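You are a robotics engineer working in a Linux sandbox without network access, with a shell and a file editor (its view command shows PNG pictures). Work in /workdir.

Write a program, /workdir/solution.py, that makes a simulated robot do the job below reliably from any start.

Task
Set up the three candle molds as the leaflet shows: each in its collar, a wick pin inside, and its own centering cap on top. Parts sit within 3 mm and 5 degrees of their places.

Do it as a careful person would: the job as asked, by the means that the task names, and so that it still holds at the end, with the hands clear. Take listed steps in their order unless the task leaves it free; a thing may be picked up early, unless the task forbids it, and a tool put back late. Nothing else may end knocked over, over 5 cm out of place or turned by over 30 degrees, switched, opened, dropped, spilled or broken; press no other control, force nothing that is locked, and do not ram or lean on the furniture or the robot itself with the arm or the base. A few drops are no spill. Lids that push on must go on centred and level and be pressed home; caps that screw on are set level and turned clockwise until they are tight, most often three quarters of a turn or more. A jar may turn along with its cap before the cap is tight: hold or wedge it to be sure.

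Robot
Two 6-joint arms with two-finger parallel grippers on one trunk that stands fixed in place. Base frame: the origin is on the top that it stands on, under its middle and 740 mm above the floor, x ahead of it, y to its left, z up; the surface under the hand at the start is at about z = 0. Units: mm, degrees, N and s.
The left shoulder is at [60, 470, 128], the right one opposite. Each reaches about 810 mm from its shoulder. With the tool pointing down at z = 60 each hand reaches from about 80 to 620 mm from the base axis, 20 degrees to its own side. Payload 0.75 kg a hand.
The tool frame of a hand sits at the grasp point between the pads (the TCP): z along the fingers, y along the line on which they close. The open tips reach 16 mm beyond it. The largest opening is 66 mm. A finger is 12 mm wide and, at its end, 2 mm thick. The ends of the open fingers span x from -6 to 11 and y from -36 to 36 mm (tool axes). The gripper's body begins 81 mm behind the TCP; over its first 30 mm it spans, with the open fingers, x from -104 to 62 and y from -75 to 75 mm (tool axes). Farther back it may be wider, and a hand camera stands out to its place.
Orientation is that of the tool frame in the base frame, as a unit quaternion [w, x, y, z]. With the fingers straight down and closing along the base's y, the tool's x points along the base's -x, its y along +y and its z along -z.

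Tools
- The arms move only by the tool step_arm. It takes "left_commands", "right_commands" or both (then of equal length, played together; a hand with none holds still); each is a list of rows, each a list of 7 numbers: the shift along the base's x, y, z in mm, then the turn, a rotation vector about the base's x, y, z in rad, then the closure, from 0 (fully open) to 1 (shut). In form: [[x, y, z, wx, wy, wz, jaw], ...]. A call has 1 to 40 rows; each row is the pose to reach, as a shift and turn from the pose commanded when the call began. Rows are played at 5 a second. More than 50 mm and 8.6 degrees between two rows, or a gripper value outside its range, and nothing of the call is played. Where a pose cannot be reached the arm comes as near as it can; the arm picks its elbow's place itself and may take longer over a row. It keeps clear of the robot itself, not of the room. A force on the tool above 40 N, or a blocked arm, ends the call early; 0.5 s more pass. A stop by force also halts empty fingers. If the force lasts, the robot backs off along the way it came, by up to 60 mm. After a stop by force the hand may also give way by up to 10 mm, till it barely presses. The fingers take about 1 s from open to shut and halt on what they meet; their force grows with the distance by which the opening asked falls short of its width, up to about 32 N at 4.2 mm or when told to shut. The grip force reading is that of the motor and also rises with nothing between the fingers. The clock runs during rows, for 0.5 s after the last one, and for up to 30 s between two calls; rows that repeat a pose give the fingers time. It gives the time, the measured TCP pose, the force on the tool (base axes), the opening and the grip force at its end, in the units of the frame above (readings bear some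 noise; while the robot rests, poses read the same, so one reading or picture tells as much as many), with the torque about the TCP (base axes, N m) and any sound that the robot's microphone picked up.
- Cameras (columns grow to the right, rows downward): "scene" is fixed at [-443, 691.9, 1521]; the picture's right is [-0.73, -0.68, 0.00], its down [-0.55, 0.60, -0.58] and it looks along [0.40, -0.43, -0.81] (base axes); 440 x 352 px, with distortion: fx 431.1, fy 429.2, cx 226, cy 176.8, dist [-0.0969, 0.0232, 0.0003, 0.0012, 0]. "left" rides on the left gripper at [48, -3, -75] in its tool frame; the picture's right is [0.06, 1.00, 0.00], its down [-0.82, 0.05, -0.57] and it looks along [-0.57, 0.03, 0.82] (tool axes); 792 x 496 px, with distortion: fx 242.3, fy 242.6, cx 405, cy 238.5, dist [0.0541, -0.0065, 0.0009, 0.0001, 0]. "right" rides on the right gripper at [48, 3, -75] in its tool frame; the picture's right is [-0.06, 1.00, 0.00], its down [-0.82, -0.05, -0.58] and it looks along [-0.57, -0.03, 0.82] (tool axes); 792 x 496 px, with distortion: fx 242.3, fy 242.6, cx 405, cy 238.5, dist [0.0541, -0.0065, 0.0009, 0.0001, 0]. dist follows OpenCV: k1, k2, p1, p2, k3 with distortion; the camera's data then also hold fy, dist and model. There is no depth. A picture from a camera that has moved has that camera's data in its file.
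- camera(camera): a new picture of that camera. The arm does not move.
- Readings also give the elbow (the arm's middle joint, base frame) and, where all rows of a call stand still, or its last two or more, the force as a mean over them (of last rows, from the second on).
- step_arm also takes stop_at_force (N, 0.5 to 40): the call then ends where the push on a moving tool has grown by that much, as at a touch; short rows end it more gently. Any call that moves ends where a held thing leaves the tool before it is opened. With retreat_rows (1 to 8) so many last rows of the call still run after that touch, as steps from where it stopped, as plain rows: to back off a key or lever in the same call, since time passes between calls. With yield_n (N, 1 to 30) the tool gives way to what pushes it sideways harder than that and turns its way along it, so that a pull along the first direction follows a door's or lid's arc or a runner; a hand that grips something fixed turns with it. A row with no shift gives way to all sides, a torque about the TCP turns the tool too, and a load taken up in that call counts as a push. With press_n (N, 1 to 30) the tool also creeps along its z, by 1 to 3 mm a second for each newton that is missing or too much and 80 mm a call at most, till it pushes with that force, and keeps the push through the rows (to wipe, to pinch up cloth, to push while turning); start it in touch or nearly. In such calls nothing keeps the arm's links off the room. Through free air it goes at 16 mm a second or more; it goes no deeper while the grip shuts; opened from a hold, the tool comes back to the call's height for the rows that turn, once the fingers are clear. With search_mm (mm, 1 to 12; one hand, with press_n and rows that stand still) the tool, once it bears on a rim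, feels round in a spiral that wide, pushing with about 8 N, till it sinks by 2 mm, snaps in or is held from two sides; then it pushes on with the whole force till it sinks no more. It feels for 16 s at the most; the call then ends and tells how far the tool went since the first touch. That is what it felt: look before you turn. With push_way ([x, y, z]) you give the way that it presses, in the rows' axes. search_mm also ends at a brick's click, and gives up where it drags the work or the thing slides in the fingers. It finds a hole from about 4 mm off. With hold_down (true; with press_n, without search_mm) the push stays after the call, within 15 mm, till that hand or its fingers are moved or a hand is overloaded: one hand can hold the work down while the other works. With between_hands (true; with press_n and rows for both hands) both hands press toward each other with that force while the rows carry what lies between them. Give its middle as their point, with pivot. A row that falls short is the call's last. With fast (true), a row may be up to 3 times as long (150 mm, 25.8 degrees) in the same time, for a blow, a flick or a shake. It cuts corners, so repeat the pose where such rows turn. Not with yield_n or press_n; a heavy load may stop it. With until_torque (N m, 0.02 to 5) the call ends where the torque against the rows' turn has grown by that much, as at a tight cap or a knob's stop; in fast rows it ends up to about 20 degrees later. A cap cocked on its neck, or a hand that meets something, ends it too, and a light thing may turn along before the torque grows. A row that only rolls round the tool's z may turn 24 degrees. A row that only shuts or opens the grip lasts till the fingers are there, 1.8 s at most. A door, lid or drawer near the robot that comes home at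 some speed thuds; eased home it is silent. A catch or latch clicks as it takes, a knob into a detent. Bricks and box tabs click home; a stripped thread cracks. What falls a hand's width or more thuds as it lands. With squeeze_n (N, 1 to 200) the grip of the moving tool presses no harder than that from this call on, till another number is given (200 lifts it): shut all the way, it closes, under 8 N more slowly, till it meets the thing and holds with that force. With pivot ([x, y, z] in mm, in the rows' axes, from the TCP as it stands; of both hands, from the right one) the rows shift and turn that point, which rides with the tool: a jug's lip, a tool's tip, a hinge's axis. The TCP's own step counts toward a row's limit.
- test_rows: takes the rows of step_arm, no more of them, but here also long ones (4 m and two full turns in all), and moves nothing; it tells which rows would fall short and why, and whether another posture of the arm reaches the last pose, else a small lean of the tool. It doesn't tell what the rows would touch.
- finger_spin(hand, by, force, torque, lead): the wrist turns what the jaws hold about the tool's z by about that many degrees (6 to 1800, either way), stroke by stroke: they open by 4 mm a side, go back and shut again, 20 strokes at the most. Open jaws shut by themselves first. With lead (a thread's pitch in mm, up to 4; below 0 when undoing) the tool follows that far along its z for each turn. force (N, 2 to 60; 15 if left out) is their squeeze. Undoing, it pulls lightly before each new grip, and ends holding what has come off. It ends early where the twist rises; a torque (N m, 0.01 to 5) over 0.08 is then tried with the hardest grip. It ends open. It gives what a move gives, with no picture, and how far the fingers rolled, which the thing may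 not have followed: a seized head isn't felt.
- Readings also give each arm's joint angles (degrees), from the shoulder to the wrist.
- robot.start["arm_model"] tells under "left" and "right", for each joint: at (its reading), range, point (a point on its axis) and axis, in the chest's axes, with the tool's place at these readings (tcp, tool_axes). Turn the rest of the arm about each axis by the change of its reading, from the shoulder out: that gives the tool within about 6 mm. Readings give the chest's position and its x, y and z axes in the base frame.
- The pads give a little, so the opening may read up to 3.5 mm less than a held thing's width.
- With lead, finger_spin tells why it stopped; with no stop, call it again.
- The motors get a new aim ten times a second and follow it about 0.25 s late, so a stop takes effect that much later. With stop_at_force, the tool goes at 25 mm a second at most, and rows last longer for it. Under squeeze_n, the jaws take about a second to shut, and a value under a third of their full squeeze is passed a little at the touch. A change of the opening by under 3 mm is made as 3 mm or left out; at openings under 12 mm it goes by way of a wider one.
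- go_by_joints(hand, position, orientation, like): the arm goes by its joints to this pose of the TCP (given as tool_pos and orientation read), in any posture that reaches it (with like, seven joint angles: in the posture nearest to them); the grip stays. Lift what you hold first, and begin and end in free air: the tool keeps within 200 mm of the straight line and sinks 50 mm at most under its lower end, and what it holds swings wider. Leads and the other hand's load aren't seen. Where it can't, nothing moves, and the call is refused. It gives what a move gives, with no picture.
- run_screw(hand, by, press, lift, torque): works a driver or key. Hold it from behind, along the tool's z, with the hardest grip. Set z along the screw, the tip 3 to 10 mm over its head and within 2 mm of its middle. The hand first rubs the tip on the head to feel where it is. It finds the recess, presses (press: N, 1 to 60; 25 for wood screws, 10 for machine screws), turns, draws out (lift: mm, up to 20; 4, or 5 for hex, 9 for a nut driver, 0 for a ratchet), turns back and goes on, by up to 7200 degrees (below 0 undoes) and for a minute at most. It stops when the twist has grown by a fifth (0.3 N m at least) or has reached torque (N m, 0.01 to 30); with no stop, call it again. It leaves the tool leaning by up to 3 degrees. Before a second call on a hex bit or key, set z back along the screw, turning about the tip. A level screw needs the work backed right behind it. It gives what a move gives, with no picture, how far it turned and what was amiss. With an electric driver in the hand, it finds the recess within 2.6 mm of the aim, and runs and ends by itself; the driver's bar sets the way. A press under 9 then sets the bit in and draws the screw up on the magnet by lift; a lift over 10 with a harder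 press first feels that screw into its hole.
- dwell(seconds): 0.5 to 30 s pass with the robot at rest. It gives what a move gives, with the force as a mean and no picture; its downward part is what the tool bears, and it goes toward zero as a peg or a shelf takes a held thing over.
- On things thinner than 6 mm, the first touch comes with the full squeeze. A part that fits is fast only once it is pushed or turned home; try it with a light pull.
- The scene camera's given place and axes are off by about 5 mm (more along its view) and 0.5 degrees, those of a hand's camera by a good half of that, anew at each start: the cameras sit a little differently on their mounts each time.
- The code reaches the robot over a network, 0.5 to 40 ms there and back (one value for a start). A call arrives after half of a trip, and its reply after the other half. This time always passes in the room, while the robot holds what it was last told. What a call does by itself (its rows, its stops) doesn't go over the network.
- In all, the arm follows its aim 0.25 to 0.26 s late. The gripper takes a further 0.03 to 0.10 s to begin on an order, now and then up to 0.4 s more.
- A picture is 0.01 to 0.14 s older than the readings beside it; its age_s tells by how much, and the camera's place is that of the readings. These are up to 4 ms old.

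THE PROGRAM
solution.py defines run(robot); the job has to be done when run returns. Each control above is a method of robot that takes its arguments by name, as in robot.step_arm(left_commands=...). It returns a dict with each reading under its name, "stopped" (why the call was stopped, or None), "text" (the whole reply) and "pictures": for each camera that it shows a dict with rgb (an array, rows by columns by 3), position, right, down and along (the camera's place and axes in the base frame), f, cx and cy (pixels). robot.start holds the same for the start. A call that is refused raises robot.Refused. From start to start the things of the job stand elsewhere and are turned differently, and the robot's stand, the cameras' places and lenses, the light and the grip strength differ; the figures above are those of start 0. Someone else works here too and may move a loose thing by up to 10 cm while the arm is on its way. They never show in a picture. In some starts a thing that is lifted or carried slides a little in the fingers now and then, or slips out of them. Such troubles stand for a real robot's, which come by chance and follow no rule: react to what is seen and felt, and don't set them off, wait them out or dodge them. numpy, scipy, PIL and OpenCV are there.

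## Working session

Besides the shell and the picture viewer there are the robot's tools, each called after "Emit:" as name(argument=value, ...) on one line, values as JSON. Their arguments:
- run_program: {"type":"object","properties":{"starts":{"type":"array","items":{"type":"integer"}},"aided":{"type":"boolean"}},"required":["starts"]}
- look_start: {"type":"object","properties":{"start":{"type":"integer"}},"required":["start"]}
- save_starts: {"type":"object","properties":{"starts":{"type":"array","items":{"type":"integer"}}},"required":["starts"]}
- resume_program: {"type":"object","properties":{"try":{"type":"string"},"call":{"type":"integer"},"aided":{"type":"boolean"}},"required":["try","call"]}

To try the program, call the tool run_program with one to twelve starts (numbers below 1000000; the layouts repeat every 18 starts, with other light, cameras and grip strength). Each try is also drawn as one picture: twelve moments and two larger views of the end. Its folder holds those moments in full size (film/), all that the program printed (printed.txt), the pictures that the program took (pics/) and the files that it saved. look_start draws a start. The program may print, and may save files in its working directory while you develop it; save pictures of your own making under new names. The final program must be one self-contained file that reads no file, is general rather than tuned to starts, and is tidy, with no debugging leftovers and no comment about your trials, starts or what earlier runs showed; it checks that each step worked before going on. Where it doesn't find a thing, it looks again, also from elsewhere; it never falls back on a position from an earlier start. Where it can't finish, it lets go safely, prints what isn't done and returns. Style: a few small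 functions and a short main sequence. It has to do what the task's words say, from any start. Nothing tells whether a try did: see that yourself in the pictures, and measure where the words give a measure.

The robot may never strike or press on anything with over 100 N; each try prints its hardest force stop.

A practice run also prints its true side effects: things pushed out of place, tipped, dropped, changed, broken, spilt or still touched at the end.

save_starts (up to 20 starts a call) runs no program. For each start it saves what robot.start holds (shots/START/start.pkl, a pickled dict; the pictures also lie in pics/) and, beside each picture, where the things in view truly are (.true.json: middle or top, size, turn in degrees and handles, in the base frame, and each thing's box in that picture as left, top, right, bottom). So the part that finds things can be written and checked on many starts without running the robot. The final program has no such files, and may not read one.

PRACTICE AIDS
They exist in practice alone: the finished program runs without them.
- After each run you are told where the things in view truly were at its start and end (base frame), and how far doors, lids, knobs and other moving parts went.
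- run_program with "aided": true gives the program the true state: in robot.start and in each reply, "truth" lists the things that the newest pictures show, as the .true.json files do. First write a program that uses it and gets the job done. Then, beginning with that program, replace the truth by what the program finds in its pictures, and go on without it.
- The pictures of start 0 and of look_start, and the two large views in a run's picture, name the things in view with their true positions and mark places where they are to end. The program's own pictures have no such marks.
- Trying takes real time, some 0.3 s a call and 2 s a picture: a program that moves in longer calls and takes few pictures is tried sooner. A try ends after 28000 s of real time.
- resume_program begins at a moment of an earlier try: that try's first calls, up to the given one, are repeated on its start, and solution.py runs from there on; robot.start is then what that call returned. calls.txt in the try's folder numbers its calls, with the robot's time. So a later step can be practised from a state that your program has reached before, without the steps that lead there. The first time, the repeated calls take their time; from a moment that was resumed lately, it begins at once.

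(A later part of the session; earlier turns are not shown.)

```bash
cd /workdir; cat src/a_base.py src/b_vision.py
```

```text
"""Set up three candle molds: molds into their collars, wick pins into the molds, caps on top.

Both arms are first calibrated on the plate. Parts are found by their colours and measured by
fitting their edges in the hand cameras' pictures; the joint readings steer the last millimetres.
A part that was moved or has slipped is searched for, stood up if need be, and taken again.
Lengths are in mm and angles in degrees. Poses are 4 x 4 matrices in the base frame.
"""
from contextlib import suppress
from dataclasses import dataclass
from itertools import product

import cv2
import numpy as np
from numpy.linalg import inv, norm
from scipy.ndimage import binary_dilation, binary_opening, gaussian_filter1d, maximum_filter1d
from scipy.optimize import least_squares
from scipy.spatial import KDTree
from scipy.spatial.transform import Rotation


class Trouble(Exception):
    """A step did not work, but may when it is tried again."""


class GiveUp(Exception):
    """The job can't be finished."""


# ---------------------------------------------------------------- poses

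def pose(place=(0, 0, 0), turn=(0, 0, 0)):
    """The pose at a place, turned by a rotation vector."""
    matrix = np.eye(4)
    matrix[:3, :3] = cv2.Rodrigues(np.radians(np.array(turn, float)))[0]
    matrix[:3, 3] = place
    return matrix


def from_axes(place, axes):
    matrix = pose(place)
    matrix[:3, :3] = Rotation.from_matrix(np.transpose(axes)).as_matrix()
    return matrix


def spin(yaw):
    return pose(turn=(0, 0, yaw))


def rise(height):
    return pose((0, 0, height))


def nudge(step):
    return pose(step[:3], step[3:])


def as_step(matrix):
    return np.r_[matrix[:3, 3], Rotation.from_matrix(matrix[:3, :3]).as_rotvec(degrees=True)]


def gap(start, end):
    """Shift and turn from one pose to another, in base axes."""
    return np.r_[end[:3, 3] - start[:3, 3], as_step(end @ inv(start))[3:]]


def strides(start, end, shift, turn):
    """How many steps of at most this shift and turn lead from one pose to another."""
    step = gap(start, end)
    return max(norm(step[:3]) / shift, norm(step[3:]) / turn)


def shifted(start, step):
    """The pose that a shift and turn, in base axes, leads to."""
    return pose(start[:3, 3] + step[:3], step[3:]) @ pose(-start[:3, 3]) @ start


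def apply(matrix, points):
    return np.asarray(points, float) @ matrix[:3, :3].T + matrix[:3, 3]


def heading(matrix):
    return np.degrees(np.arctan2(matrix[1, 0], matrix[0, 0]))


def lean(matrix):
    """The angle between a pose's z axis and the vertical."""
    return np.degrees(np.arccos(np.clip(matrix[2, 2], -1, 1)))


def first(option):
    return option[0]


def wrap(angle, period=360):
    return (angle + period / 2) % period - period / 2


# ---------------------------------------------------------------- the parts

SIDES = {"round": 24, "square": 4, "hexagon": 6}
PERIOD = {"round": 7.5, "square": 90, "hexagon": 60}
COLLAR_X = {"round": -100, "square": 0, "hexagon": 100}
WIDTH = {"mold": 46, "pin": 38, "cap": 55}
HEIGHT = {"plate": 21, "mold": 66, "pin": 101, "cap": 16}
FACE_Z = {"plate": 12, "mold": 66, "pin": 1, "cap": 16}
PLATE_SIZE = np.array([149.3, 49.4, 10])
ROD = 3.6
FINGER_EDGES = np.array([[[4.3, 0, 16.5], [-1.7, 0, 16.6]],
                         [[-1.7, 0, 16.6], [-25.7, 6.65, -49]],
                         [[8, 2.2, 16.6], [16.5, 19.8, -25.1]]])
FINGER_HULL = np.array([[8, 0, 16.6], [8, 2.5, 16.6], [-1.7, 0, 16.6], [16.5, 19.8, -25.1],
                        [24, 8, -48], [24, 70, -48], [-10, 70, -66], [-34, 8.5, -72]])


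@dataclass(eq=False)
class Thing:
    """A part, with its origin in the middle of its underside.

    `seat` names the collar at which it is in place. While it is `lost`, its pose is only a hint.
    """
    kind: str
    shape: str = "round"
    pose: np.ndarray = None
    seat: str = None
    lost: bool = True

    def __str__(self):
        return f"{self.shape} {self.kind}" if self.kind in ("mold", "cap") else self.kind


def ring(shape, width, z, x=0):
    """The corners of a level outline that measures `width` across its flats."""
    count = SIDES[shape]
    angles = (np.arange(count) + 0.5 * (shape == "square")) * 2 * np.pi / count
    radius = width / 2 / np.cos(np.pi / count * (0.8 if shape == "round" else 1))
    return np.c_[x + radius * np.cos(angles), radius * np.sin(angles), np.full(count, z)]


def plate_corners(z, margin=0):
    corners = np.array([[1, 1], [-1, 1], [-1, -1], [1, -1]]) * (PLATE_SIZE[:2] + margin)
    return np.c_[corners, np.full(4, z)]


def loop(corners):
    return np.stack([corners, np.roll(corners, -1, 0)], 1)


def facing(corners, eye):
    """Which walls of an upright prism face the eye."""
    side = np.roll(corners, -1, 0) - corners
    return side[:, 1] * (eye[0] - corners[:, 0]) > side[:, 0] * (eye[1] - corners[:, 1])


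def prism(shape, width, low, high, eye, x=0):
    """The outer edges of an upright prism that the eye sees."""
    bottom, top = ring(shape, width, low, x), ring(shape, width, high, x)
    front = facing(bottom, eye)
    upright = front ^ np.roll(front, 1) if shape == "round" else front | np.roll(front, 1)
    return [loop(top)[front | (eye[2] > high)], loop(bottom)[front | (eye[2] < low)],
            np.stack([bottom, top], 1)[upright]]


def far_side(corners, eye):
    return loop(corners)[~facing(corners, eye)]


def plate_edges(_, eye):
    foot = plate_corners(0)
    edges = [far_side(plate_corners(PLATE_SIZE[2]), eye), loop(foot)[facing(foot, eye)]]
    for shape, x in COLLAR_X.items():
        edges += prism(shape, 58.2, 10, 21, eye, x)
        edges += [loop(ring(shape, 50.8, 21, x)), far_side(ring(shape, 47.1, 10, x), eye)]
    return edges


def mold_edges(mold, eye):
    rim, foot, walls = prism(mold.shape, 45.7, 16 if mold.seat else 0, 66, eye)
    return [rim, walls, loop(ring(mold.shape, 40.7, 66))] + [foot] * (not mold.seat)


def pin_edges(pin, eye):
    across = np.array([-eye[1], eye[0], 0]) / max(norm(eye[:2]), 1e-6)
    profile = [(ROD / 2, 65 if pin.seat else 6), (ROD / 2, 97), (0.5, 101)]
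    flanks = [np.array([side * r * across + (0, 0, z) for r, z in profile]) for side in (-1, 1)]
    near, far = (ring("round", 38.8, z) for z in ((0, 2) if eye[2] > 1 else (2, 0)))
    return [far_side(far, eye), loop(near)[facing(near, eye)]] * (not pin.seat) + [loop(flank)[:2] for flank in flanks]


def cap_edges(cap, eye):
    shape, above = cap.shape, eye[2] > 8
    near, far = (16, 7) if above else (7, 16)
    spoke = np.array([[[9, y, near], [18, y, near]] for y in (-1.5, 1.5)])
    angles = range(30, 360, 60) if shape == "hexagon" else range(0, 360, 90)
    rings = [ring(shape, 39, near), ring("round", 15, near)]
    rings += [ring("round", 4.7, 16)[::3]] if above else [ring("round", 10, 7)[::2], ring(shape, 48, 0)]
    return [*prism(shape, 54.8, 0, 16, eye), *map(loop, rings), far_side(ring(shape, 39, far), eye),
            *(apply(spin(angle), spoke) for angle in angles)]


def both_fingers(points, opening):
    return [(points + (0, opening / 2, 0)) * (1, side, 1) for side in (-1, 1)]


EDGES = {"plate": plate_edges, "mold": mold_edges, "pin": pin_edges, "cap": cap_edges,
         "fingers": lambda fingers, eye: both_fingers(FINGER_EDGES, fingers.shape)}


def edge_points(thing, eye, spacing):
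    """Points along the edges of a thing that the eye sees, and the edges' directions."""
    edges = np.concatenate(EDGES[thing.kind](thing, eye))
    spans = edges[:, 1] - edges[:, 0]
    lengths = norm(spans, axis=1)
    counts = np.maximum(np.rint(lengths / (spacing * np.where(lengths > 95, 2, 1))), 1).astype(int)
    owner = np.repeat(np.arange(len(edges)), counts)
    shares = (np.arange(len(owner)) - (np.cumsum(counts) - counts)[owner] + 0.5) / counts[owner]
    return edges[owner, 0] + shares[:, None] * spans[owner], (spans / lengths[:, None])[owner]


def hulls(thing, place=None):
    """Convex point sets, in the base frame, that enclose what shows of a thing."""
    if thing.kind == "plate":
        sets = [np.r_[plate_corners(0), plate_corners(21)]]
    elif thing.kind == "pin":
        sets = [np.r_[ring("round", width, 0), ring("round", width, z)]
                for width, z in ((38, 2), (ROD, 101))[bool(thing.seat):]]
    else:
        sets = [np.concatenate([ring(thing.shape, WIDTH[thing.kind], z) for z in (0, HEIGHT[thing.kind])])]
    return [apply(thing.pose if place is None else place, points) for points in sets]


def corners_of(thing, place=None):
    return np.concatenate(hulls(thing, place))


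def top(thing):
    return corners_of(thing)[:, 2].max()


# ---------------------------------------------------------------- seeing

def sample(image, pixels):
    pixels = np.clip(pixels, -1e4, 1e4).astype(np.float32)
    return cv2.remap(image, pixels[..., 0], pixels[..., 1], cv2.INTER_LINEAR)


def ramp(value, low, high):
    return np.clip((value - low) / (high - low), 0, 1)


class View:
    """One picture of a hand camera, its colours taken relative to the table's."""

    def __init__(self, hand, shot):
        self.hand, self.shot = hand, shot
        self.joints, self.opening = hand.joints, hand.opening
        rgb = cv2.GaussianBlur(shot["rgb"].astype(np.float32), (0, 0), 0.8) + 4
        red, green, blue = np.moveaxis(rgb, 2, 0)
        yellow = (blue < 0.75 * green) & (abs(np.log(red / green) - 0.12) < 0.2) & (green > 70)
        table = np.median(rgb[yellow], axis=0) if yellow.sum() > 500 else np.array([190, 170, 100])
        self.tints = np.log(rgb / table).astype(np.float16)
        rgb *= 170 / table[1]
        self.slopes = [cv2.Sobel(rgb, -1, *axis).astype(np.int16) for axis in ((1, 0), (0, 1))]

    @property
    def pose(self):
        return self.hand.true_pose(self.joints) @ self.hand.eye

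    def project(self, points):
        """The pixels of points that are given in the camera's frame."""
        shot = self.shot
        k1, k2, p1, p2 = shot["dist"][:4]
        depth = np.maximum(points[..., 2], 1e-2)
        x, y = points[..., 0] / depth, points[..., 1] / depth
        square = np.minimum(x * x + y * y, 5)
        gain = 1 + k1 * square + k2 * square ** 2 + 2 * p1 * np.clip(y, -3, 3) + 2 * p2 * np.clip(x, -3, 3)
        return np.stack([shot["f"] * (x * gain + p2 * square) + shot["cx"],
                         shot["fy"] * (y * gain + p1 * square) + shot["cy"]], -1)

    def at(self, image, points):
        """An image's values at a grid of points that are given in the base frame."""
        return sample(image, self.project(apply(inv(self.pose), points)))

    def clear(self, things=(), fingers=True):
        """A mask of the pixels that neither the fingers nor these things cover."""
        sets = [apply(inv(self.pose), points) for thing in things for points in hulls(thing)]
        if fingers:
            sets += [apply(inv(self.hand.eye), points) for points in both_fingers(FINGER_HULL, self.opening)]
        mask = np.ones(self.tints.shape[:2], np.float32)
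        for points in sets:
            if points[:, 2].min() > 1:
                pixels = np.clip(self.project(points), -9000, 9000).astype(np.int32)
                cv2.fillConvexPoly(mask, cv2.convexHull(pixels), 0)
        return cv2.erode(mask, np.ones((7, 7)), borderValue=0)

    def unexplained(self, known):
        """A mask of the pixels apart from the fingers, the surroundings and the known things' edges."""
        other = ((self.colour() > -0.5) * self.clear(known, fingers=False)).astype(np.uint8)
        _, labels, sizes, _ = cv2.connectedComponentsWithStats(other)
        large = other * (sizes[labels, cv2.CC_STAT_AREA] > 12000)
        mask = self.clear() * (cv2.dilate(large, np.ones((11, 11))) == 0)
        for thing in known:
            frame = inv(self.pose) @ thing.pose
            eyes = [inv(frame)[:3, 3]] + [np.array([0, 0, 1e5])] * (thing.kind == "plate")
            points = apply(frame, np.concatenate([edge_points(thing, eye, 1)[0] for eye in eyes]))
            for pixel in self.project(points).clip(-99, 9999).astype(int):
                cv2.circle(mask, pixel, 3, 0, -1)
        return mask

    def colour(self, thing=None):
        """Per pixel: 1 for the thing's colour, -1 for the table's, else 0."""
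        red, green, blue = np.moveaxis(self.tints.astype(np.float32), 2, 0)
        warm, cool = red - green, blue - green
        table = ramp(np.hypot(warm, cool), 0.33, 0.2) * ramp(green, -1.3, -0.9)
        if thing is None:
            return -table
        if thing.shape != "round":
            return (ramp(warm, 0.25, 0.45) if thing.shape == "square" else ramp(warm, -0.28, -0.45)) - table
        light = ramp(green, -0.45, -0.15) if thing.kind == "cap" else ramp(green, -1.8, -1.4)
        return ramp(cool, 0.2, 0.35) * ramp(abs(warm + 0.1), 0.32, 0.2) * light - table


def stencil(thing, yaw, cell):
    """Weights on a level grid: positive on the thing's top face and negative beside it."""
    if thing.kind == "plate":
        layers = [(plate_corners(0, 24), -1), (plate_corners(0, 4), 0), (plate_corners(0), 1)]
    else:
        width = WIDTH[thing.kind]
        rings = [(width + 16, -1), (width + 3, 0), (width, 1)] + [(39, 0)] * (thing.kind == "cap")
        layers = [(ring(thing.shape, size, 0), weight) for size, weight in rings]
    half = int(norm(layers[0][0], axis=1).max() / cell) + 1
    grid = np.zeros((2 * half + 1, 2 * half + 1))
    for corners, weight in layers:
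        cells = apply(spin(yaw), corners)[:, :2] / cell + half
        cv2.fillConvexPoly(grid, np.rint(cells * 16).astype(np.int32), weight, shift=4)
    return 0.6 * (grid > 0) / (grid > 0).sum() - 0.4 * (grid < 0) / (grid < 0).sum()


def candidates(views, thing, middle, span, count):
    """The places on the table, near `middle`, whose colours look most like the standing thing."""
    cell, period = (4, 180) if thing.kind == "plate" else (2, PERIOD[thing.shape])
    xs, ys = (np.arange(centre - half, centre + half, cell) for centre, half in zip(middle, span))
    plane = np.stack(np.broadcast_arrays(xs, ys[:, None], FACE_Z[thing.kind]), -1)
    weights = [view.at(view.clear(), plane) / norm(plane - view.pose[:3, 3], axis=2) ** 4 for view in views]
    colours = sum(weight * view.at(view.colour(thing), plane) for view, weight in zip(views, weights))
    colours = (colours / (sum(weights) + 1e-13)).astype(np.float32)
    yaws = np.arange(0, period, 5 if thing.kind == "plate" else 7.5)
    scores = np.array([cv2.filter2D(colours, -1, stencil(thing, yaw, cell), borderType=cv2.BORDER_CONSTANT)
                       for yaw in yaws])
    best, found = scores.max(0), []
    while len(found) < count and best.max() > 0.42:
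        row, column = np.unravel_index(best.argmax(), best.shape)
        place = pose((xs[column], ys[row], 0), (0, 0, yaws[scores[:, row, column].argmax()]))
        found.append((float(best[row, column]), place))
        cv2.circle(best, (int(column), int(row)), 18, 0, -1)
    return found


class Outline:
    """A thing's edges in one picture. A `frame` is level at the guess, in the middle of the
    thing's top face, and is given in the camera's frame."""

    def __init__(self, view, thing, guess, mask):
        self.view, self.thing, self.mask = view, thing, mask
        face = pose(apply(guess, (0, 0, FACE_Z.get(thing.kind, 0))))
        self.guess, self.local = inv(view.pose) @ face, inv(face) @ guess
        self.spacing = 3 if thing.kind == "plate" else 0.8 if thing.kind == "pin" and thing.seat else 1.5

    def trace(self, frame, spacing):
        """The unhidden edge pixels, their normals and their motion along these per step."""
        points, directions = edge_points(self.thing, inv(frame @ self.local)[:3, 3], spacing)
        points, ahead = apply(self.local, [points, points + 0.1 * directions])
        pixels = self.view.project(apply(frame, points))
        along = self.view.project(apply(frame, ahead)) - pixels
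        normals = along[:, ::-1] * (-1, 1) / (norm(along, axis=1, keepdims=True) + 1e-9)
        moved = self.view.project(np.array([apply(frame @ nudge(step), points) for step in np.eye(6) / 100]))
        motion = 100 * ((moved - pixels) * normals).sum(2).T
        seen = (sample(self.mask, pixels[None])[0] > 0.9) & (norm(along, axis=1) > 0.015)
        return pixels[seen], normals[seen], motion[seen]

    def strength(self, pixels, normals, offsets):
        """How strong an edge of the right direction is at these offsets from each pixel."""
        spots = pixels[:, None] + offsets[:, None] * normals[:, None]
        dx, dy = (sample(slope, spots) / 8 for slope in self.view.slopes)
        nx, ny = normals[:, 0, None, None], normals[:, 1, None, None]
        across, along = norm(dx * nx + dy * ny, axis=2), norm(dy * nx - dx * ny, axis=2)
        return np.maximum(across - along, 0) * sample(self.mask, spots)

    def search(self, frame, doubt, rng):
        """A cross-entropy search, within the doubt, for the frame that lies on the most edges."""
        pixels, normals, motion = self.trace(frame, 1.5 * self.spacing)
        if len(pixels) < 20:
            return frame
        reach = int(np.clip(3 * np.percentile(norm(motion * doubt, axis=1), 90), 6, 60))
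        edges = self.strength(pixels, normals, np.arange(-reach, reach + 0.1, 0.5))
        edges = edges / (edges + 8)
        mean, spread = np.zeros(6), np.diag(doubt ** 2)
        for _ in range(11):
            blur = np.median(np.sqrt((motion @ spread * motion).sum(1)))
            soft = gaussian_filter1d(edges, max(blur / 2, 0.5), axis=1, mode="constant")
            soft[:, [0, -1]] = 0
            steps = rng.multivariate_normal(mean, spread, 800)
            columns = np.clip(2 * (steps @ motion.T + reach) + 0.5, 0, 4 * reach).astype(int)
            scores = soft[np.arange(len(soft)), columns].sum(1) - ((steps / doubt) ** 2).sum(1)
            elite = steps[np.argsort(-scores)[:40]]
            mean, spread = elite.mean(0), 0.7 * np.cov(elite.T) + 0.3 * spread
        return frame @ nudge(mean)

    def match(self, pixels, normals, reach):
        """How far off each pixel the strongest edge lies, and how much it can be trusted."""
        offsets = np.arange(-reach, reach + 0.1, 0.125)
        edges = self.strength(pixels, normals, offsets)
        peaks = edges.max(1)
        errors = (edges == peaks[:, None]) @ offsets / (edges == peaks[:, None]).sum(1)
        return errors, (abs(errors) < reach) * peaks ** 2 / (peaks ** 2 + 16)

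    def polish(self, frame, doubt):
        """Robust least squares on the nearest edges; also gives the share of edges that fit."""
        prior = np.diag(2 / doubt ** 2)
        for reach in (2.5, 2, 1.5, 1.5):
            pixels, normals, motion = self.trace(frame, self.spacing)
            if len(pixels) < 30:
                return frame, 0
            errors, trust = self.match(pixels, normals, reach)
            drift, step = as_step(inv(self.guess) @ frame), np.zeros(6)
            for _ in range(4):
                weights = trust / (1 + ((errors - motion @ step) / 0.6) ** 2)
                step = np.linalg.solve(motion.T * weights @ motion + prior,
                                       motion.T * weights @ errors - prior @ drift)
            frame = frame @ nudge(step)
        return frame, weights.sum() / max(len(weights), 90)

    def support(self):
        """How much of the picture the guess explains. Edges that fall on one spot count once."""
        pixels, normals, _ = self.trace(self.guess, 0.7)
        if len(pixels) < 30:
            return 0
        errors, trust = self.match(pixels, normals, 1.5)
        spots = np.unique(pixels // 3, axis=0, return_inverse=True)[1].ravel()
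        weights = np.zeros(spots.max() + 1)
        np.maximum.at(weights, spots, trust / (1 + (errors / 0.6) ** 2))
        return weights.sum() * weights.mean()


def fit(view, thing, guess, doubt, mask, tries=2):
    """The quality of the best fit of a thing's edges near a guess, and its pose in the base frame.

    `doubt` tells how far the guess may be off: sideways, in height, in lean and in yaw.
    """
    doubt, rng = np.array(doubt, float)[[0, 0, 1, 2, 2, 3]], np.random.default_rng(0)
    outline, results = Outline(view, thing, guess, mask), []
    for _ in range(tries):
        frame = outline.search(outline.guess, doubt, rng)
        frame = outline.search(frame, np.minimum(doubt, (1, 1, 2, 1, 1, 1.5)), rng)
        frame, quality = outline.polish(frame, doubt)
        results.append((quality, view.pose @ frame @ outline.local))
    return max(results, key=first)


def identify(views, thing, known):
    """Where the pictures show a thing standing on the table, apart from the known ones, or None."""
    masks, options = [view.clear() for view in views], [(0.2, None)]
    for score, guess in candidates(views, thing, (240, 0), (380, 720), 6):
        if any(norm(gap(other.pose, guess)[:2]) < 25 for other in known if other.kind != "plate"):
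            continue
        corners = corners_of(thing, guess)[None]
        worth = [view.at(mask, corners).mean() ** 2 / norm(gap(view.pose, guess)[:3])
                 for view, mask in zip(views, masks)]
        doubt = (2.5, 1, 0.5, 25 if str(thing) == "round cap" else 4)
        fits = [fit(views[index], thing, guess, doubt, masks[index]) for index in np.argsort(worth)[-3:]]
        quality, place = max(fits, key=first)
        options.append((score * quality, place))
    return max(options, key=first)[1]


def clues(view, thing, mask, known):
    """Per pixel: the direction of an edge, as a doubled angle, and how much the colour is the thing's."""
    dx, dy = np.array(view.slopes, np.float32)
    scale = mask / ((dx * dx + dy * dy).sum(2) + 40 ** 2)
    alike = [other for other in known if other.shape == thing.shape]
    colour = cv2.dilate(view.colour(thing).clip(0) * view.clear(alike) * mask, np.ones((5, 5)))
    return np.dstack([(dx * dx - dy * dy).sum(2) * scale, 2 * (dx * dy).sum(2) * scale, colour])


def likeness(view, image, poses, edges):
    """For each pose, how well these edge points and directions agree with a picture's clues."""
    frames = (inv(view.pose) @ poses)[:, :3].astype(np.float32)
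    ways = np.moveaxis(frames[..., :3] @ edges[:, 3:].T, 1, 2)
    points = np.moveaxis(frames[..., :3] @ edges[:, :3].T + frames[..., 3:], 1, 2)
    dx, dy = np.moveaxis(ways[..., :2] * points[..., 2:] - points[..., :2] * ways[..., 2:], 2, 0)
    cosine, sine, colour = np.moveaxis(sample(image, view.project(points)), 2, 0)
    return (0.15 * colour - (cosine * (dx * dx - dy * dy) + 2 * sine * dx * dy) / (dx * dx + dy * dy + 1)).mean(1)


def proposals(views, images, thing, near, plate, count=20000):
    """Likely poses of a thing that lies in any way near a place, bred from random ones."""
    rng, origin = np.random.default_rng(0), rise(-min(HEIGHT[thing.kind] / 2, 28))
    edges = np.concatenate([np.hstack(edge_points(thing, eye, 2)) for eye in rng.normal(0, 300, (40, 3))])
    poses = np.tile(np.eye(4), (count, 1, 1))
    axes, places = poses[:, :3, :3], poses[:, :3, 3]
    places += near * (1, 1, 0) + rng.uniform((-220, -220, 5), (220, 220, 110), (count, 3))
    for blur in np.geomspace(14, 1.5, 16):
        size = blur * rng.uniform(0, 1.6, (count, 1))
        turn = np.where(rng.random((count, 1)) < (blur > 13) + 0.5 * (blur > 3), 300, 2.2 * size)
        axes[:] = Rotation.from_rotvec(rng.normal(0, turn, (count, 3)), degrees=True).as_matrix() @ axes
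        places += rng.normal(0, size, (count, 3))
        bottom = places[:, 2] + (axes[:, 2] @ corners_of(thing, origin).T).min(1)
        over_plate = (abs(apply(inv(plate.pose), places)[:, :2]) < PLATE_SIZE[:2] + 20).all(1)
        places[:, 2] += np.clip(bottom, 0, 100 * over_plate) - bottom
        some = rng.choice(edges, 100).astype(np.float32)
        scores = sum(likeness(view, cv2.GaussianBlur(image, (0, 0), blur), poses @ origin, some)
                     for view, image in zip(views, images))
        ranked = poses[np.argsort(-scores)]
        cells = np.c_[ranked[:, :3, 3] / 30, ranked[:, :3, 2] * 2].round()
        best = ranked[np.sort(np.unique(cells, axis=0, return_index=True)[1])[:int(40 * blur)]]
        poses[:] = best[(len(best) * rng.random(count) ** 2).astype(int)]
    return best[:10] @ origin


def hollowness(views, place):
    """Above 0 where the top of a mold at this pose looks open, below 0 where it is evenly lit."""
    mouth, votes = place @ rise(HEIGHT["mold"]), 0
    disc = apply(mouth, [ring("round", width, 0) for width in (8, 18, 28, 36)])
    for view in views:
        eye = apply(inv(mouth), view.pose[:3, 3])
        if view.at(view.clear(), disc).all():
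            spread = view.at(view.tints.astype(np.float32), disc).mean(2).std()
            votes += max(eye[2] / norm(eye) - 0.1, 0) ** 2 * (ramp(spread, 0.05, 0.12) - 0.5)
    return votes


def locate(views, thing, near, known):
    """The quality and the pose of the best fit of a thing that lies in any way near a place."""
    masks = [view.unexplained(known) for view in views]
    images = [clues(view, thing, mask, known) for view, mask in zip(views, masks)]

    def judged(guess):
        place = max((fit(view, thing, guess, (2, 2, 4, 4), mask, 1) for view, mask in zip(views, masks)), key=first)[1]
        qualities = sorted(fit(view, thing, place, (1, 1, 0.7, 0.7), mask, 1)[0] for view, mask in zip(views, masks))
        return sum(qualities[-4:]) / 4, place

    options = sorted(map(judged, proposals(views, images, thing, near, known[0])), key=first)[-3:]
    flip = pose((0, 0, HEIGHT[thing.kind]), (180, 0, 0))
    quality, place = max(options + [judged(place @ flip) for _, place in options], key=first)
    if thing.kind == "mold" and hollowness(views, place @ flip) > hollowness(views, place):
        place = place @ flip
    return quality, place


def scenery(views):
    """Points on the leaflet, which leans back, and on whatever else is large and not table."""
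    cell = 12
    plane = np.moveaxis(np.mgrid[-396:700:cell, -840:841:cell, 0:1], 0, -1)[:, :, 0].astype(float)
    table = np.max([view.at(-view.colour() * view.clear(), plane) for view in views], 0) > 0.6
    blocked = binary_dilation(binary_opening(~table, np.ones((10, 10))), iterations=3, mask=~table)
    ahead = plane[..., 0] > 0
    depth = np.where(ahead, np.cumsum(blocked & ahead, 0), np.cumsum((blocked & ~ahead)[::-1], 0)[::-1])
    plane[..., 2] = np.minimum(1.5 * cell * maximum_filter1d(depth, 9, axis=1), 280)
    return plane[blocked]
```

```bash
cd /workdir; cat src/c_arm.py src/d_plan.py
```

```text
# ---------------------------------------------------------------- the arms

DOWN = pose(turn=(0, 180, 0))
OPEN = 66
REACH = 596
PITCH_LIMIT = 124
FRICTION = np.array([0.17, 1.0, 0.45, 0.2, 0.25, 0.25])
SAG = np.array([0, 0.9, -0.2, 0, 0, 0])
DROOP = np.array([0, 0.0032, 0, 0, 0, 0])
SLACK = np.array([0.12, 0.22, 0.3, 0.1, 0.1, 0.3])
SHAKE = (1, -1, 1, -1, 0.6, -0.6, 0.3, -0.3, 0)


def camera_pose(shot):
    return from_axes(shot["position"], [shot["right"], shot["down"], shot["along"]])


class Hand:
    """One arm, its gripper and its camera.

    `joints` are the six angles as read, `aim` as commanded, and `offsets` what has to be added to
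    the reading for the true angles. A joint's command has to be ahead of it by `bias`, and by
    `band` more in the `way` it turns, to overcome its friction. `grip` is the tool's pose in the
    frame of the `load`. The arm is `adrift` while its last command isn't known.
    """

    def __init__(self, robot, name):
        self.robot, self.name, self.side = robot, name, 1 if name == "left" else -1
        model, start = robot.start["arm_model"][name], robot.start
        marks = np.array([model["point"][1], model["point"][3], model["point"][5], model["tcp"]])
        self.shoulder = marks[0] + start["chest position"]
        self.upper, self.fore, self.tool = norm(np.diff(marks, axis=0), axis=1)
        tool = from_axes(start[name + "_tool_pos"], model["tool_axes"])
        self.mount = self.eye = inv(tool) @ camera_pose(start["pictures"][name])
        self.joints = self.aim = self.inverse(tool)
        self.opening, self.jaw, self.push = start[name + "_width"], 0.0, 0.0
        self.offsets, self.bias, self.way, self.band = np.zeros(6), SAG, np.zeros(6), FRICTION
        self.load = self.grip = None
        self.angles, self.adrift, self.failures = start[name + "_joint angles"], True, []

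    def forward(self, joints):
        azimuth, lift, bend = joints[:3]
        wrist = pose()
        wrist[:3, :3] = Rotation.from_euler("XYX", joints[3:], degrees=True).as_matrix()
        return (pose(self.shoulder, (0, 0, azimuth)) @ pose(turn=(0, -lift, 0))
                @ pose((self.upper, 0, 0), (0, bend, 0)) @ pose((self.fore, 0, 0)) @ wrist
                @ pose((self.tool, 0, 0), (0, 90, 0)))

    def stretch(self, tool):
        """From the shoulder to the wrist."""
        return tool[:3, 3] - self.tool * tool[:3, 2] - self.shoulder

    def inverse(self, tool):
        x, y, z = reach = self.stretch(tool)
        cosine = (reach @ reach - self.upper ** 2 - self.fore ** 2) / (2 * self.upper * self.fore)
        bend = np.arccos(np.clip(cosine, -1, 0.999))
        lift = np.arctan2(z, np.hypot(x, y)) + np.arctan2(self.fore * np.sin(bend),
                                                         self.upper + self.fore * np.cos(bend))
        azimuth, lift, bend = np.degrees([np.arctan2(y, x), lift, bend])
        wrist = inv(spin(azimuth) @ pose(turn=(0, bend - lift, 0))) @ tool @ pose(turn=(0, -90, 0))
        return np.r_[azimuth, lift, bend, Rotation.from_matrix(wrist[:3, :3]).as_euler("XYX", degrees=True)]

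    def radius(self, joints):
        """How far out from the shoulder the tool is."""
        return norm((self.forward(joints)[:3, 3] - self.shoulder)[:2])

    def true_pose(self, joints):
        return self.forward(joints + self.offsets)

    @property
    def pose(self):
        return self.true_pose(self.joints)

    def drawn_in(self, tool):
        """The tool pose, moved toward the shoulder as far as the arm's reach demands."""
        x, y, z = self.stretch(tool)
        share = min(1, np.sqrt(max(REACH ** 2 - z * z, 1)) / np.hypot(x, y))
        return pose(((share - 1) * x, (share - 1) * y, 0)) @ tool

    def note(self, tool):
        """Take in a reading of the tool's pose."""
        self.joints = self.inverse(tool)
        if self.load:
            self.load.pose = self.pose @ inv(self.grip)

    def look(self):
        shot = self.robot.camera(camera=self.name)["pictures"][self.name]
        self.note(camera_pose(shot) @ inv(self.mount))
        return View(self, shot)

    def call(self, control, aim, **arguments):
        """Run a control that leaves the arm commanded to `aim`."""
        try:
            reply = control(**arguments)
        except self.robot.Refused as refusal:
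            raise Trouble(f"the {self.name} arm refused: {refusal}") from None
        w, x, y, z = reply[self.name + "_orientation"]
        self.note(pose(reply[self.name + "_tool_pos"], Rotation.from_quat((x, y, z, w)).as_rotvec(degrees=True)))
        self.opening, self.push = reply[self.name + "_width"], reply[self.name + "_wrist_force"][2]
        self.angles, short = reply[self.name + "_joint angles"], "out of reach" in reply["text"]
        self.aim, self.adrift = (self.joints, True) if reply["stopped"] or short else (aim, self.adrift)
        if self.load and ("left the tool" in reply["text"] or self.opening < 1):
            part, self.load = self.load, None
            part.lost = True
            raise Trouble(f"the {part} slipped from the fingers")
        if reply["stopped"]:
            raise Trouble(f"the {self.name} arm stopped: {reply['stopped']}")
        if short:
            raise Trouble(f"the {self.name} arm could not get there")

    def wake(self):
        """Command a pose outright, since rows are only steps from the last command."""
        tool = self.drawn_in(rise(20) @ self.forward(self.joints))
        x, y, z, w = Rotation.from_matrix(tool[:3, :3]).as_quat().tolist()
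        self.adrift, self.bias, self.way = False, SAG, np.zeros(6)
        self.call(self.robot.go_by_joints, self.inverse(tool), hand=self.name,
                  position=tool[:3, 3].tolist(), orientation=[w, x, y, z], like=list(self.angles))

    def play(self, aims):
        """Command these joint angles, one set per row; a step too long for a row gets several."""
        queue = []
        for last, aim in zip([self.aim, *aims], aims):
            count = 1 + 2 * int(strides(self.forward(last), self.forward(aim), 45, 8))
            queue += list(np.linspace(last, aim, count + 1)[1:])
        for index in range(0, len(queue), 40):
            part = queue[index:index + 40]
            steps = [gap(self.forward(self.aim), self.forward(aim)) for aim in part]
            rows = [[*step[:3].tolist(), *np.radians(step[3:]).tolist(), self.jaw] for step in steps]
            self.call(self.robot.step_arm, part[-1], **{self.name + "_commands": rows})

    def follow(self, path):
        """Go through these true tool poses, each joint's command ahead by its friction and sag."""
        aims, reached, aim, way = [], self.joints, self.aim, self.way
        for tool in path:
            goal = self.inverse(tool) - self.offsets
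            goal[4] = min(goal[4], PITCH_LIMIT)
            moving = abs(goal - reached) > np.where((goal - reached) * way > 0, 0.02, SLACK)
            way = np.where(moving, np.sign(goal - reached), way)
            bias = self.bias + DROOP * (self.radius(goal) - self.radius(self.joints))
            aim = np.where(moving, goal + bias + way * self.band, aim)
            reached = np.where(moving, goal, reached)
            aims.append(aim)
        before = self.joints
        self.play(aims)
        error = np.clip(reached - self.joints, -1.5, 1.5) * (reached != before)
        turned_back = (way != self.way) & (abs(reached - before).max() < 12)
        band = np.clip(self.band + way * error * turned_back / 3, FRICTION / 2, FRICTION * 1.8)
        self.bias, self.band, self.way = bias + error - way * (band - self.band), band, way

    def move(self, *goals, pace=8):
        """Ease along straight lines through these tool poses, at up to `pace` mm per row."""
        starts = [self.pose, *goals[:-1]]
        marks = np.cumsum([0] + [strides(*leg, pace, min(6, pace / 2.5)) + 1e-6 for leg in zip(starts, goals)])
        shares = np.linspace(0, 1, int(1.3 * marks[-1]) + 2)[1:]
        places = np.interp(shares ** 2 * (3 - 2 * shares) * marks[-1], marks, range(len(marks)))
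        legs = np.minimum(places.astype(int), len(goals) - 1)
        self.follow([shifted(starts[leg], (place - leg) * gap(starts[leg], goals[leg]))
                     for leg, place in zip(legs, places)])

    def settle(self, goal):
        """Go straight to a tool pose, and correct while the readings are well off it."""
        for _ in range(3):
            self.move(goal)
            if strides(self.pose, goal, 2.2, 0.8) < 1:
                break

    def swung(self, joints, height):
        """The joint angles after a turn of the shoulder alone that lifts the tool by a height."""
        return joints + np.degrees(height / self.radius(joints)) * np.eye(6)[1]

    def trim(self, target, tolerance):
        """Shake the wrist past its stiction until a dip would bring the load right onto a point."""
        def miss(joints):
            height = target[2] - (self.true_pose(joints) @ inv(self.grip))[2, 3]
            return (self.true_pose(self.swung(joints, height)) @ inv(self.grip))[:2, 3] - target[:2]

        rest = self.joints + self.bias
        for _ in range(9):
            now = miss(self.joints)
            if norm(now) < tolerance:
                break
            slopes = [miss(self.joints + step) - now for step in np.eye(6)[3:5]]
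            change = np.linalg.solve(np.transpose(slopes), -now)
            wrong = np.r_[0, 0, 0, abs(change) * norm(slopes, axis=1) > 0.6 * tolerance, 0]
            goal = self.joints + wrong * np.r_[0, 0, 0, change, 0]
            rest = np.where(wrong, goal + self.bias, rest)
            self.play([rest + swing * wrong for swing in SHAKE])
            self.bias, self.way = self.bias + 0.4 * wrong * (goal - self.joints), np.zeros(6)

    def dip(self, height, force=5):
        """Lower the tool to a height by the shoulder alone, which keeps it on its line.

        It ends early where the tool meets something, and gives how far it stays above the height.
        """
        free, aim = 3, self.aim.copy()
        aim[1] = min(aim[1], self.joints[1] + self.bias[1] - 0.7 * self.band[1])
        for _ in range(16):
            before = self.pose[2, 3]
            step = np.clip(before - height, 1.5, 3)
            if before - height < 0.8:
                break
            aim = self.swung(aim, -step)
            self.play([aim])
            if before - self.pose[2, 3] > 0.75 * step:
                free, self.way[1] = np.clip(self.push, 0, free + 1), -1
                self.bias = np.r_[self.bias[0], aim[1] - self.joints[1] + self.band[1], self.bias[2:]]
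            elif self.push > free + force:
                break
        return self.pose[2, 3] - height

    def wiggle(self):
        """Stir and twist the wrist a little while the push stays on, to ease a tight fit."""
        angles = np.radians(range(0, 720, 60))
        stirs = np.c_[np.zeros((12, 3)), 0.7 * np.sin(angles), 0.7 * np.cos(angles), 2 * np.sin(1.5 * angles)]
        self.play([*(self.aim + stirs), self.aim])

    def set_jaws(self, opening):
        """Open or shut the jaws, with the arm at ease."""
        rest, self.way = self.joints + self.bias, np.zeros(6)
        if self.load:
            self.play([rest])
        self.jaw = 1 - opening / OPEN
        self.play([rest] * 8)


# ---------------------------------------------------------------- planning

PAD = np.array([2.7, 0, 16])
GRIP_Z = {"mold": 48, "pin": 78, "cap": 5}
SLANT_Z = {"mold": 42, "pin": 34, "cap": 5}
FINGER = np.array([[[-5, 26, 0], [10, 42, 16]], [[-17, 26, -25], [18, 54, 0]], [[-32, 26, -60], [26, 68, -25]]])
BODY = np.array([[[-36, -76, -200], [36, 76, -60]], [[30, -22, -115], [64, 22, -62]],
                 [[-104, -32, -200], [-30, 32, -81]]])
GRIPPER = np.r_[FINGER, np.sort(FINGER * (1, -1, 1), axis=1), BODY]
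SHUT = np.r_[[[[-5, -9, 0], [10, 9, 16]], [[-17, -21, -25], [18, 21, 0]], [[-32, -35, -60], [26, 35, -25]]], BODY]


def turns(thing):
    """The turns that leave a part's outline the same."""
    return [spin(yaw) for yaw in np.arange(0, 360, max(PERIOD[thing.shape], 15))]


def toppled(thing):
    return bool(lean(thing.pose) > 40)


def styles(thing):
    """The ways to hold a part: tool poses in its frame, each with a cost for its tilt.

    A toppled part is held aslant, so that the hand can turn it up.
    """
    if not toppled(thing):
        return [(cost, rise(GRIP_Z[thing.kind]) @ pose(turn=(0, -tilt, 0)) @ DOWN @ pose(-PAD))
                for cost, tilt in ((0, 0), (0.6, 10), (2.4, 20), (2, -10), (4, -20))]
    yaws = (0, 30) if str(thing) == "hexagon mold" else (0,)
    return [(yaw / 15, pose((0, 0, SLANT_Z[thing.kind]), (0, 0, yaw))
             @ pose(turn=(0, side * (lean(thing.pose) - slant), 0)) @ DOWN @ pose(-PAD) @ rise(4))
            for yaw, side, slant in product(yaws, (1, -1), (53, 42, 25, 5))]


def posts(hands):
    """Points on the mast and on the arms' bases."""
    sizes = [((0, 0, 0), 95, 90), ((0, 0, 0), 55, 500)]
    sizes += [(hand.shoulder * (1, 1, 0), *size) for hand in hands for size in ((185, 15), (130, 150))]
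    return np.concatenate([ring("round", width, z) + place for place, width, z in sizes])


def outline_from_above(thing):
    return apply(thing.pose, edge_points(thing, apply(inv(thing.pose), (0, 0, 1e5)), 8)[0])


def lowest(frame, boxes):
    """The height of the boxes' lowest corner."""
    return frame[2, 3] + (boxes * frame[2, :3]).min(1).sum(1).min()


def headroom(frame, boxes, points, margin):
    """How far the boxes have to rise to pass over all the points by a margin."""
    near = points[norm(points[:, :2] - frame[:2, 3], axis=1) < 250]
    local, up = apply(inv(frame), near)[:, None], frame[2, :3] + 1e-7
    ends = (local - boxes[:, 0] + margin) / up, (local - boxes[:, 1] - margin) / up
    enter, leave = np.minimum(*ends).max(2), np.maximum(*ends).min(2)
    return leave[enter < leave].max(initial=-np.inf)


def strain(hand, tool, lift):
    """The cost of the posture for working at a tool pose and rising from it; infinite if there's none.

    The limits give a little once a part is held, since a grip never comes out just as planned.
    """
    far, leeway = max(norm(hand.stretch(rise(height) @ tool)) for height in (0, lift)), 3 * bool(hand.load)
    if far > REACH + leeway or lowest(tool, GRIPPER) < 2 - leeway:
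        return np.inf
    _, _, bend, twist, pitch, roll = hand.inverse(tool)
    if max(bend - 158, abs(twist) - 95, 15 - pitch, pitch - PITCH_LIMIT + 2, abs(roll) - 160) > leeway:
        return np.inf
    if headroom(tool, BODY[:1], ring("round", 214 - 2 * leeway, 300) + hand.shoulder, 0) > 0:
        return np.inf
    failures = sum(strides(tool, failed, 30, 8) < 1 for failed in hand.failures)
    return max(far - 560, 0) / 12 + (roll / 100) ** 2 + abs(twist) / 40 + 5 * failures


def best_turn(hand, thing, place, grip, lift, points):
    """The cheapest of the equal ways to hold a thing at a place: its cost and the turn.

    Above the table, the camera had best look across the plate rather than along it.
    """
    tools, best = [(place @ turn @ grip, turn) for turn in turns(thing)], (np.inf, None)
    options = [(strain(hand, tool, lift) + 1.5 * (place[2, 3] > 8) * (tool[:3, 0] @ place[:3, 0]) ** 2, tool, turn)
               for tool, turn in tools]
    for cost, tool, turn in sorted(options, key=first):
        if cost < best[0]:
            cost += sum(price for margin, price in ((-3, np.inf), (0, 30), (6, 6), (13, 2), (22, 1))
                        if headroom(tool, GRIPPER, points, margin) > 0)
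            best = min(best, (cost, turn), key=first)
    return best


def raised(hand, tool, points):
    """The tool pose, lifted till the gripper and its load pass over everything."""
    bodies = [(np.eye(4), GRIPPER)]
    if hand.load:
        half = 0.58 * WIDTH[hand.load.kind] + 4
        bodies.append((inv(hand.grip), np.array([[[-half, -half, 0], [half, half, HEIGHT[hand.load.kind]]]])))
    for _ in range(3):
        tool = hand.drawn_in(tool)
        need = max(max(headroom(tool @ frame, boxes, points, 14) + 9, 17 - lowest(tool @ frame, boxes))
                   for frame, boxes in bodies)
        if need < 1:
            break
        tool = rise(min(need, 330 - tool[2, 3])) @ tool
    return hand.drawn_in(tool)


def route(hand, goal, points):
    """Tool poses that lead to the goal. A load stays as low as it can, if need be by a detour."""
    start, end, options = hand.joints + hand.offsets, hand.inverse(goal), []
    shares = np.linspace(0, 1, 5 + int(max(strides(hand.pose, goal, 16, 8), abs(end - start).max() / 8)))
    aside = np.cross(gap(hand.pose, goal)[:3], (0, 0, 1))
    floors = np.maximum(np.interp(shares, (0, 1), (hand.pose[2, 3], goal[2, 3])), 140) * (not hand.load)
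    floors[[0, -1]] = np.maximum(floors[[0, -1]], (hand.pose[2, 3], goal[2, 3]))
    for detour in (0, 0.15, -0.15, 0.3, -0.3, 0.5, -0.5):
        line = [pose(detour * np.sin(np.pi * share) * aside) @ hand.forward(start + share * (end - start))
                for share in shares]
        line = [raised(hand, rise(floor - tool[2, 3]) @ tool, points) for tool, floor in zip(line, floors)]
        heights = maximum_filter1d([tool[2, 3] for tool in line], 3)
        line = [hand.drawn_in(rise(height - tool[2, 3]) @ tool) for tool, height in zip(line, heights)]
        cramped = min(norm(hand.stretch(tool)) for tool in line) < 110 or heights.max() > 325
        options.append(((heights - floors).mean() * (1 + abs(detour)) + 30 * abs(detour) + 1000 * cramped, line))
        if options[0][0] < 5:
            break
    return [*min(options, key=first)[1], goal]


def station(hand, place, tilt=0, yaw=0):
    """The tool pose at a place, pointing down and facing away from the shoulder."""
    x, y, _ = place - hand.shoulder
    return hand.drawn_in(pose(place, (0, 0, np.degrees(np.arctan2(y, x)) + yaw)) @ pose(turn=(0, -tilt, 0)) @ DOWN)


def lookout(hand, azimuth, radius):
    """A tool pose from which the camera overlooks the table."""
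    return station(hand, hand.shoulder * (1, 1, 0) + apply(spin(azimuth * hand.side), (radius, 0, 280)), -14)
```

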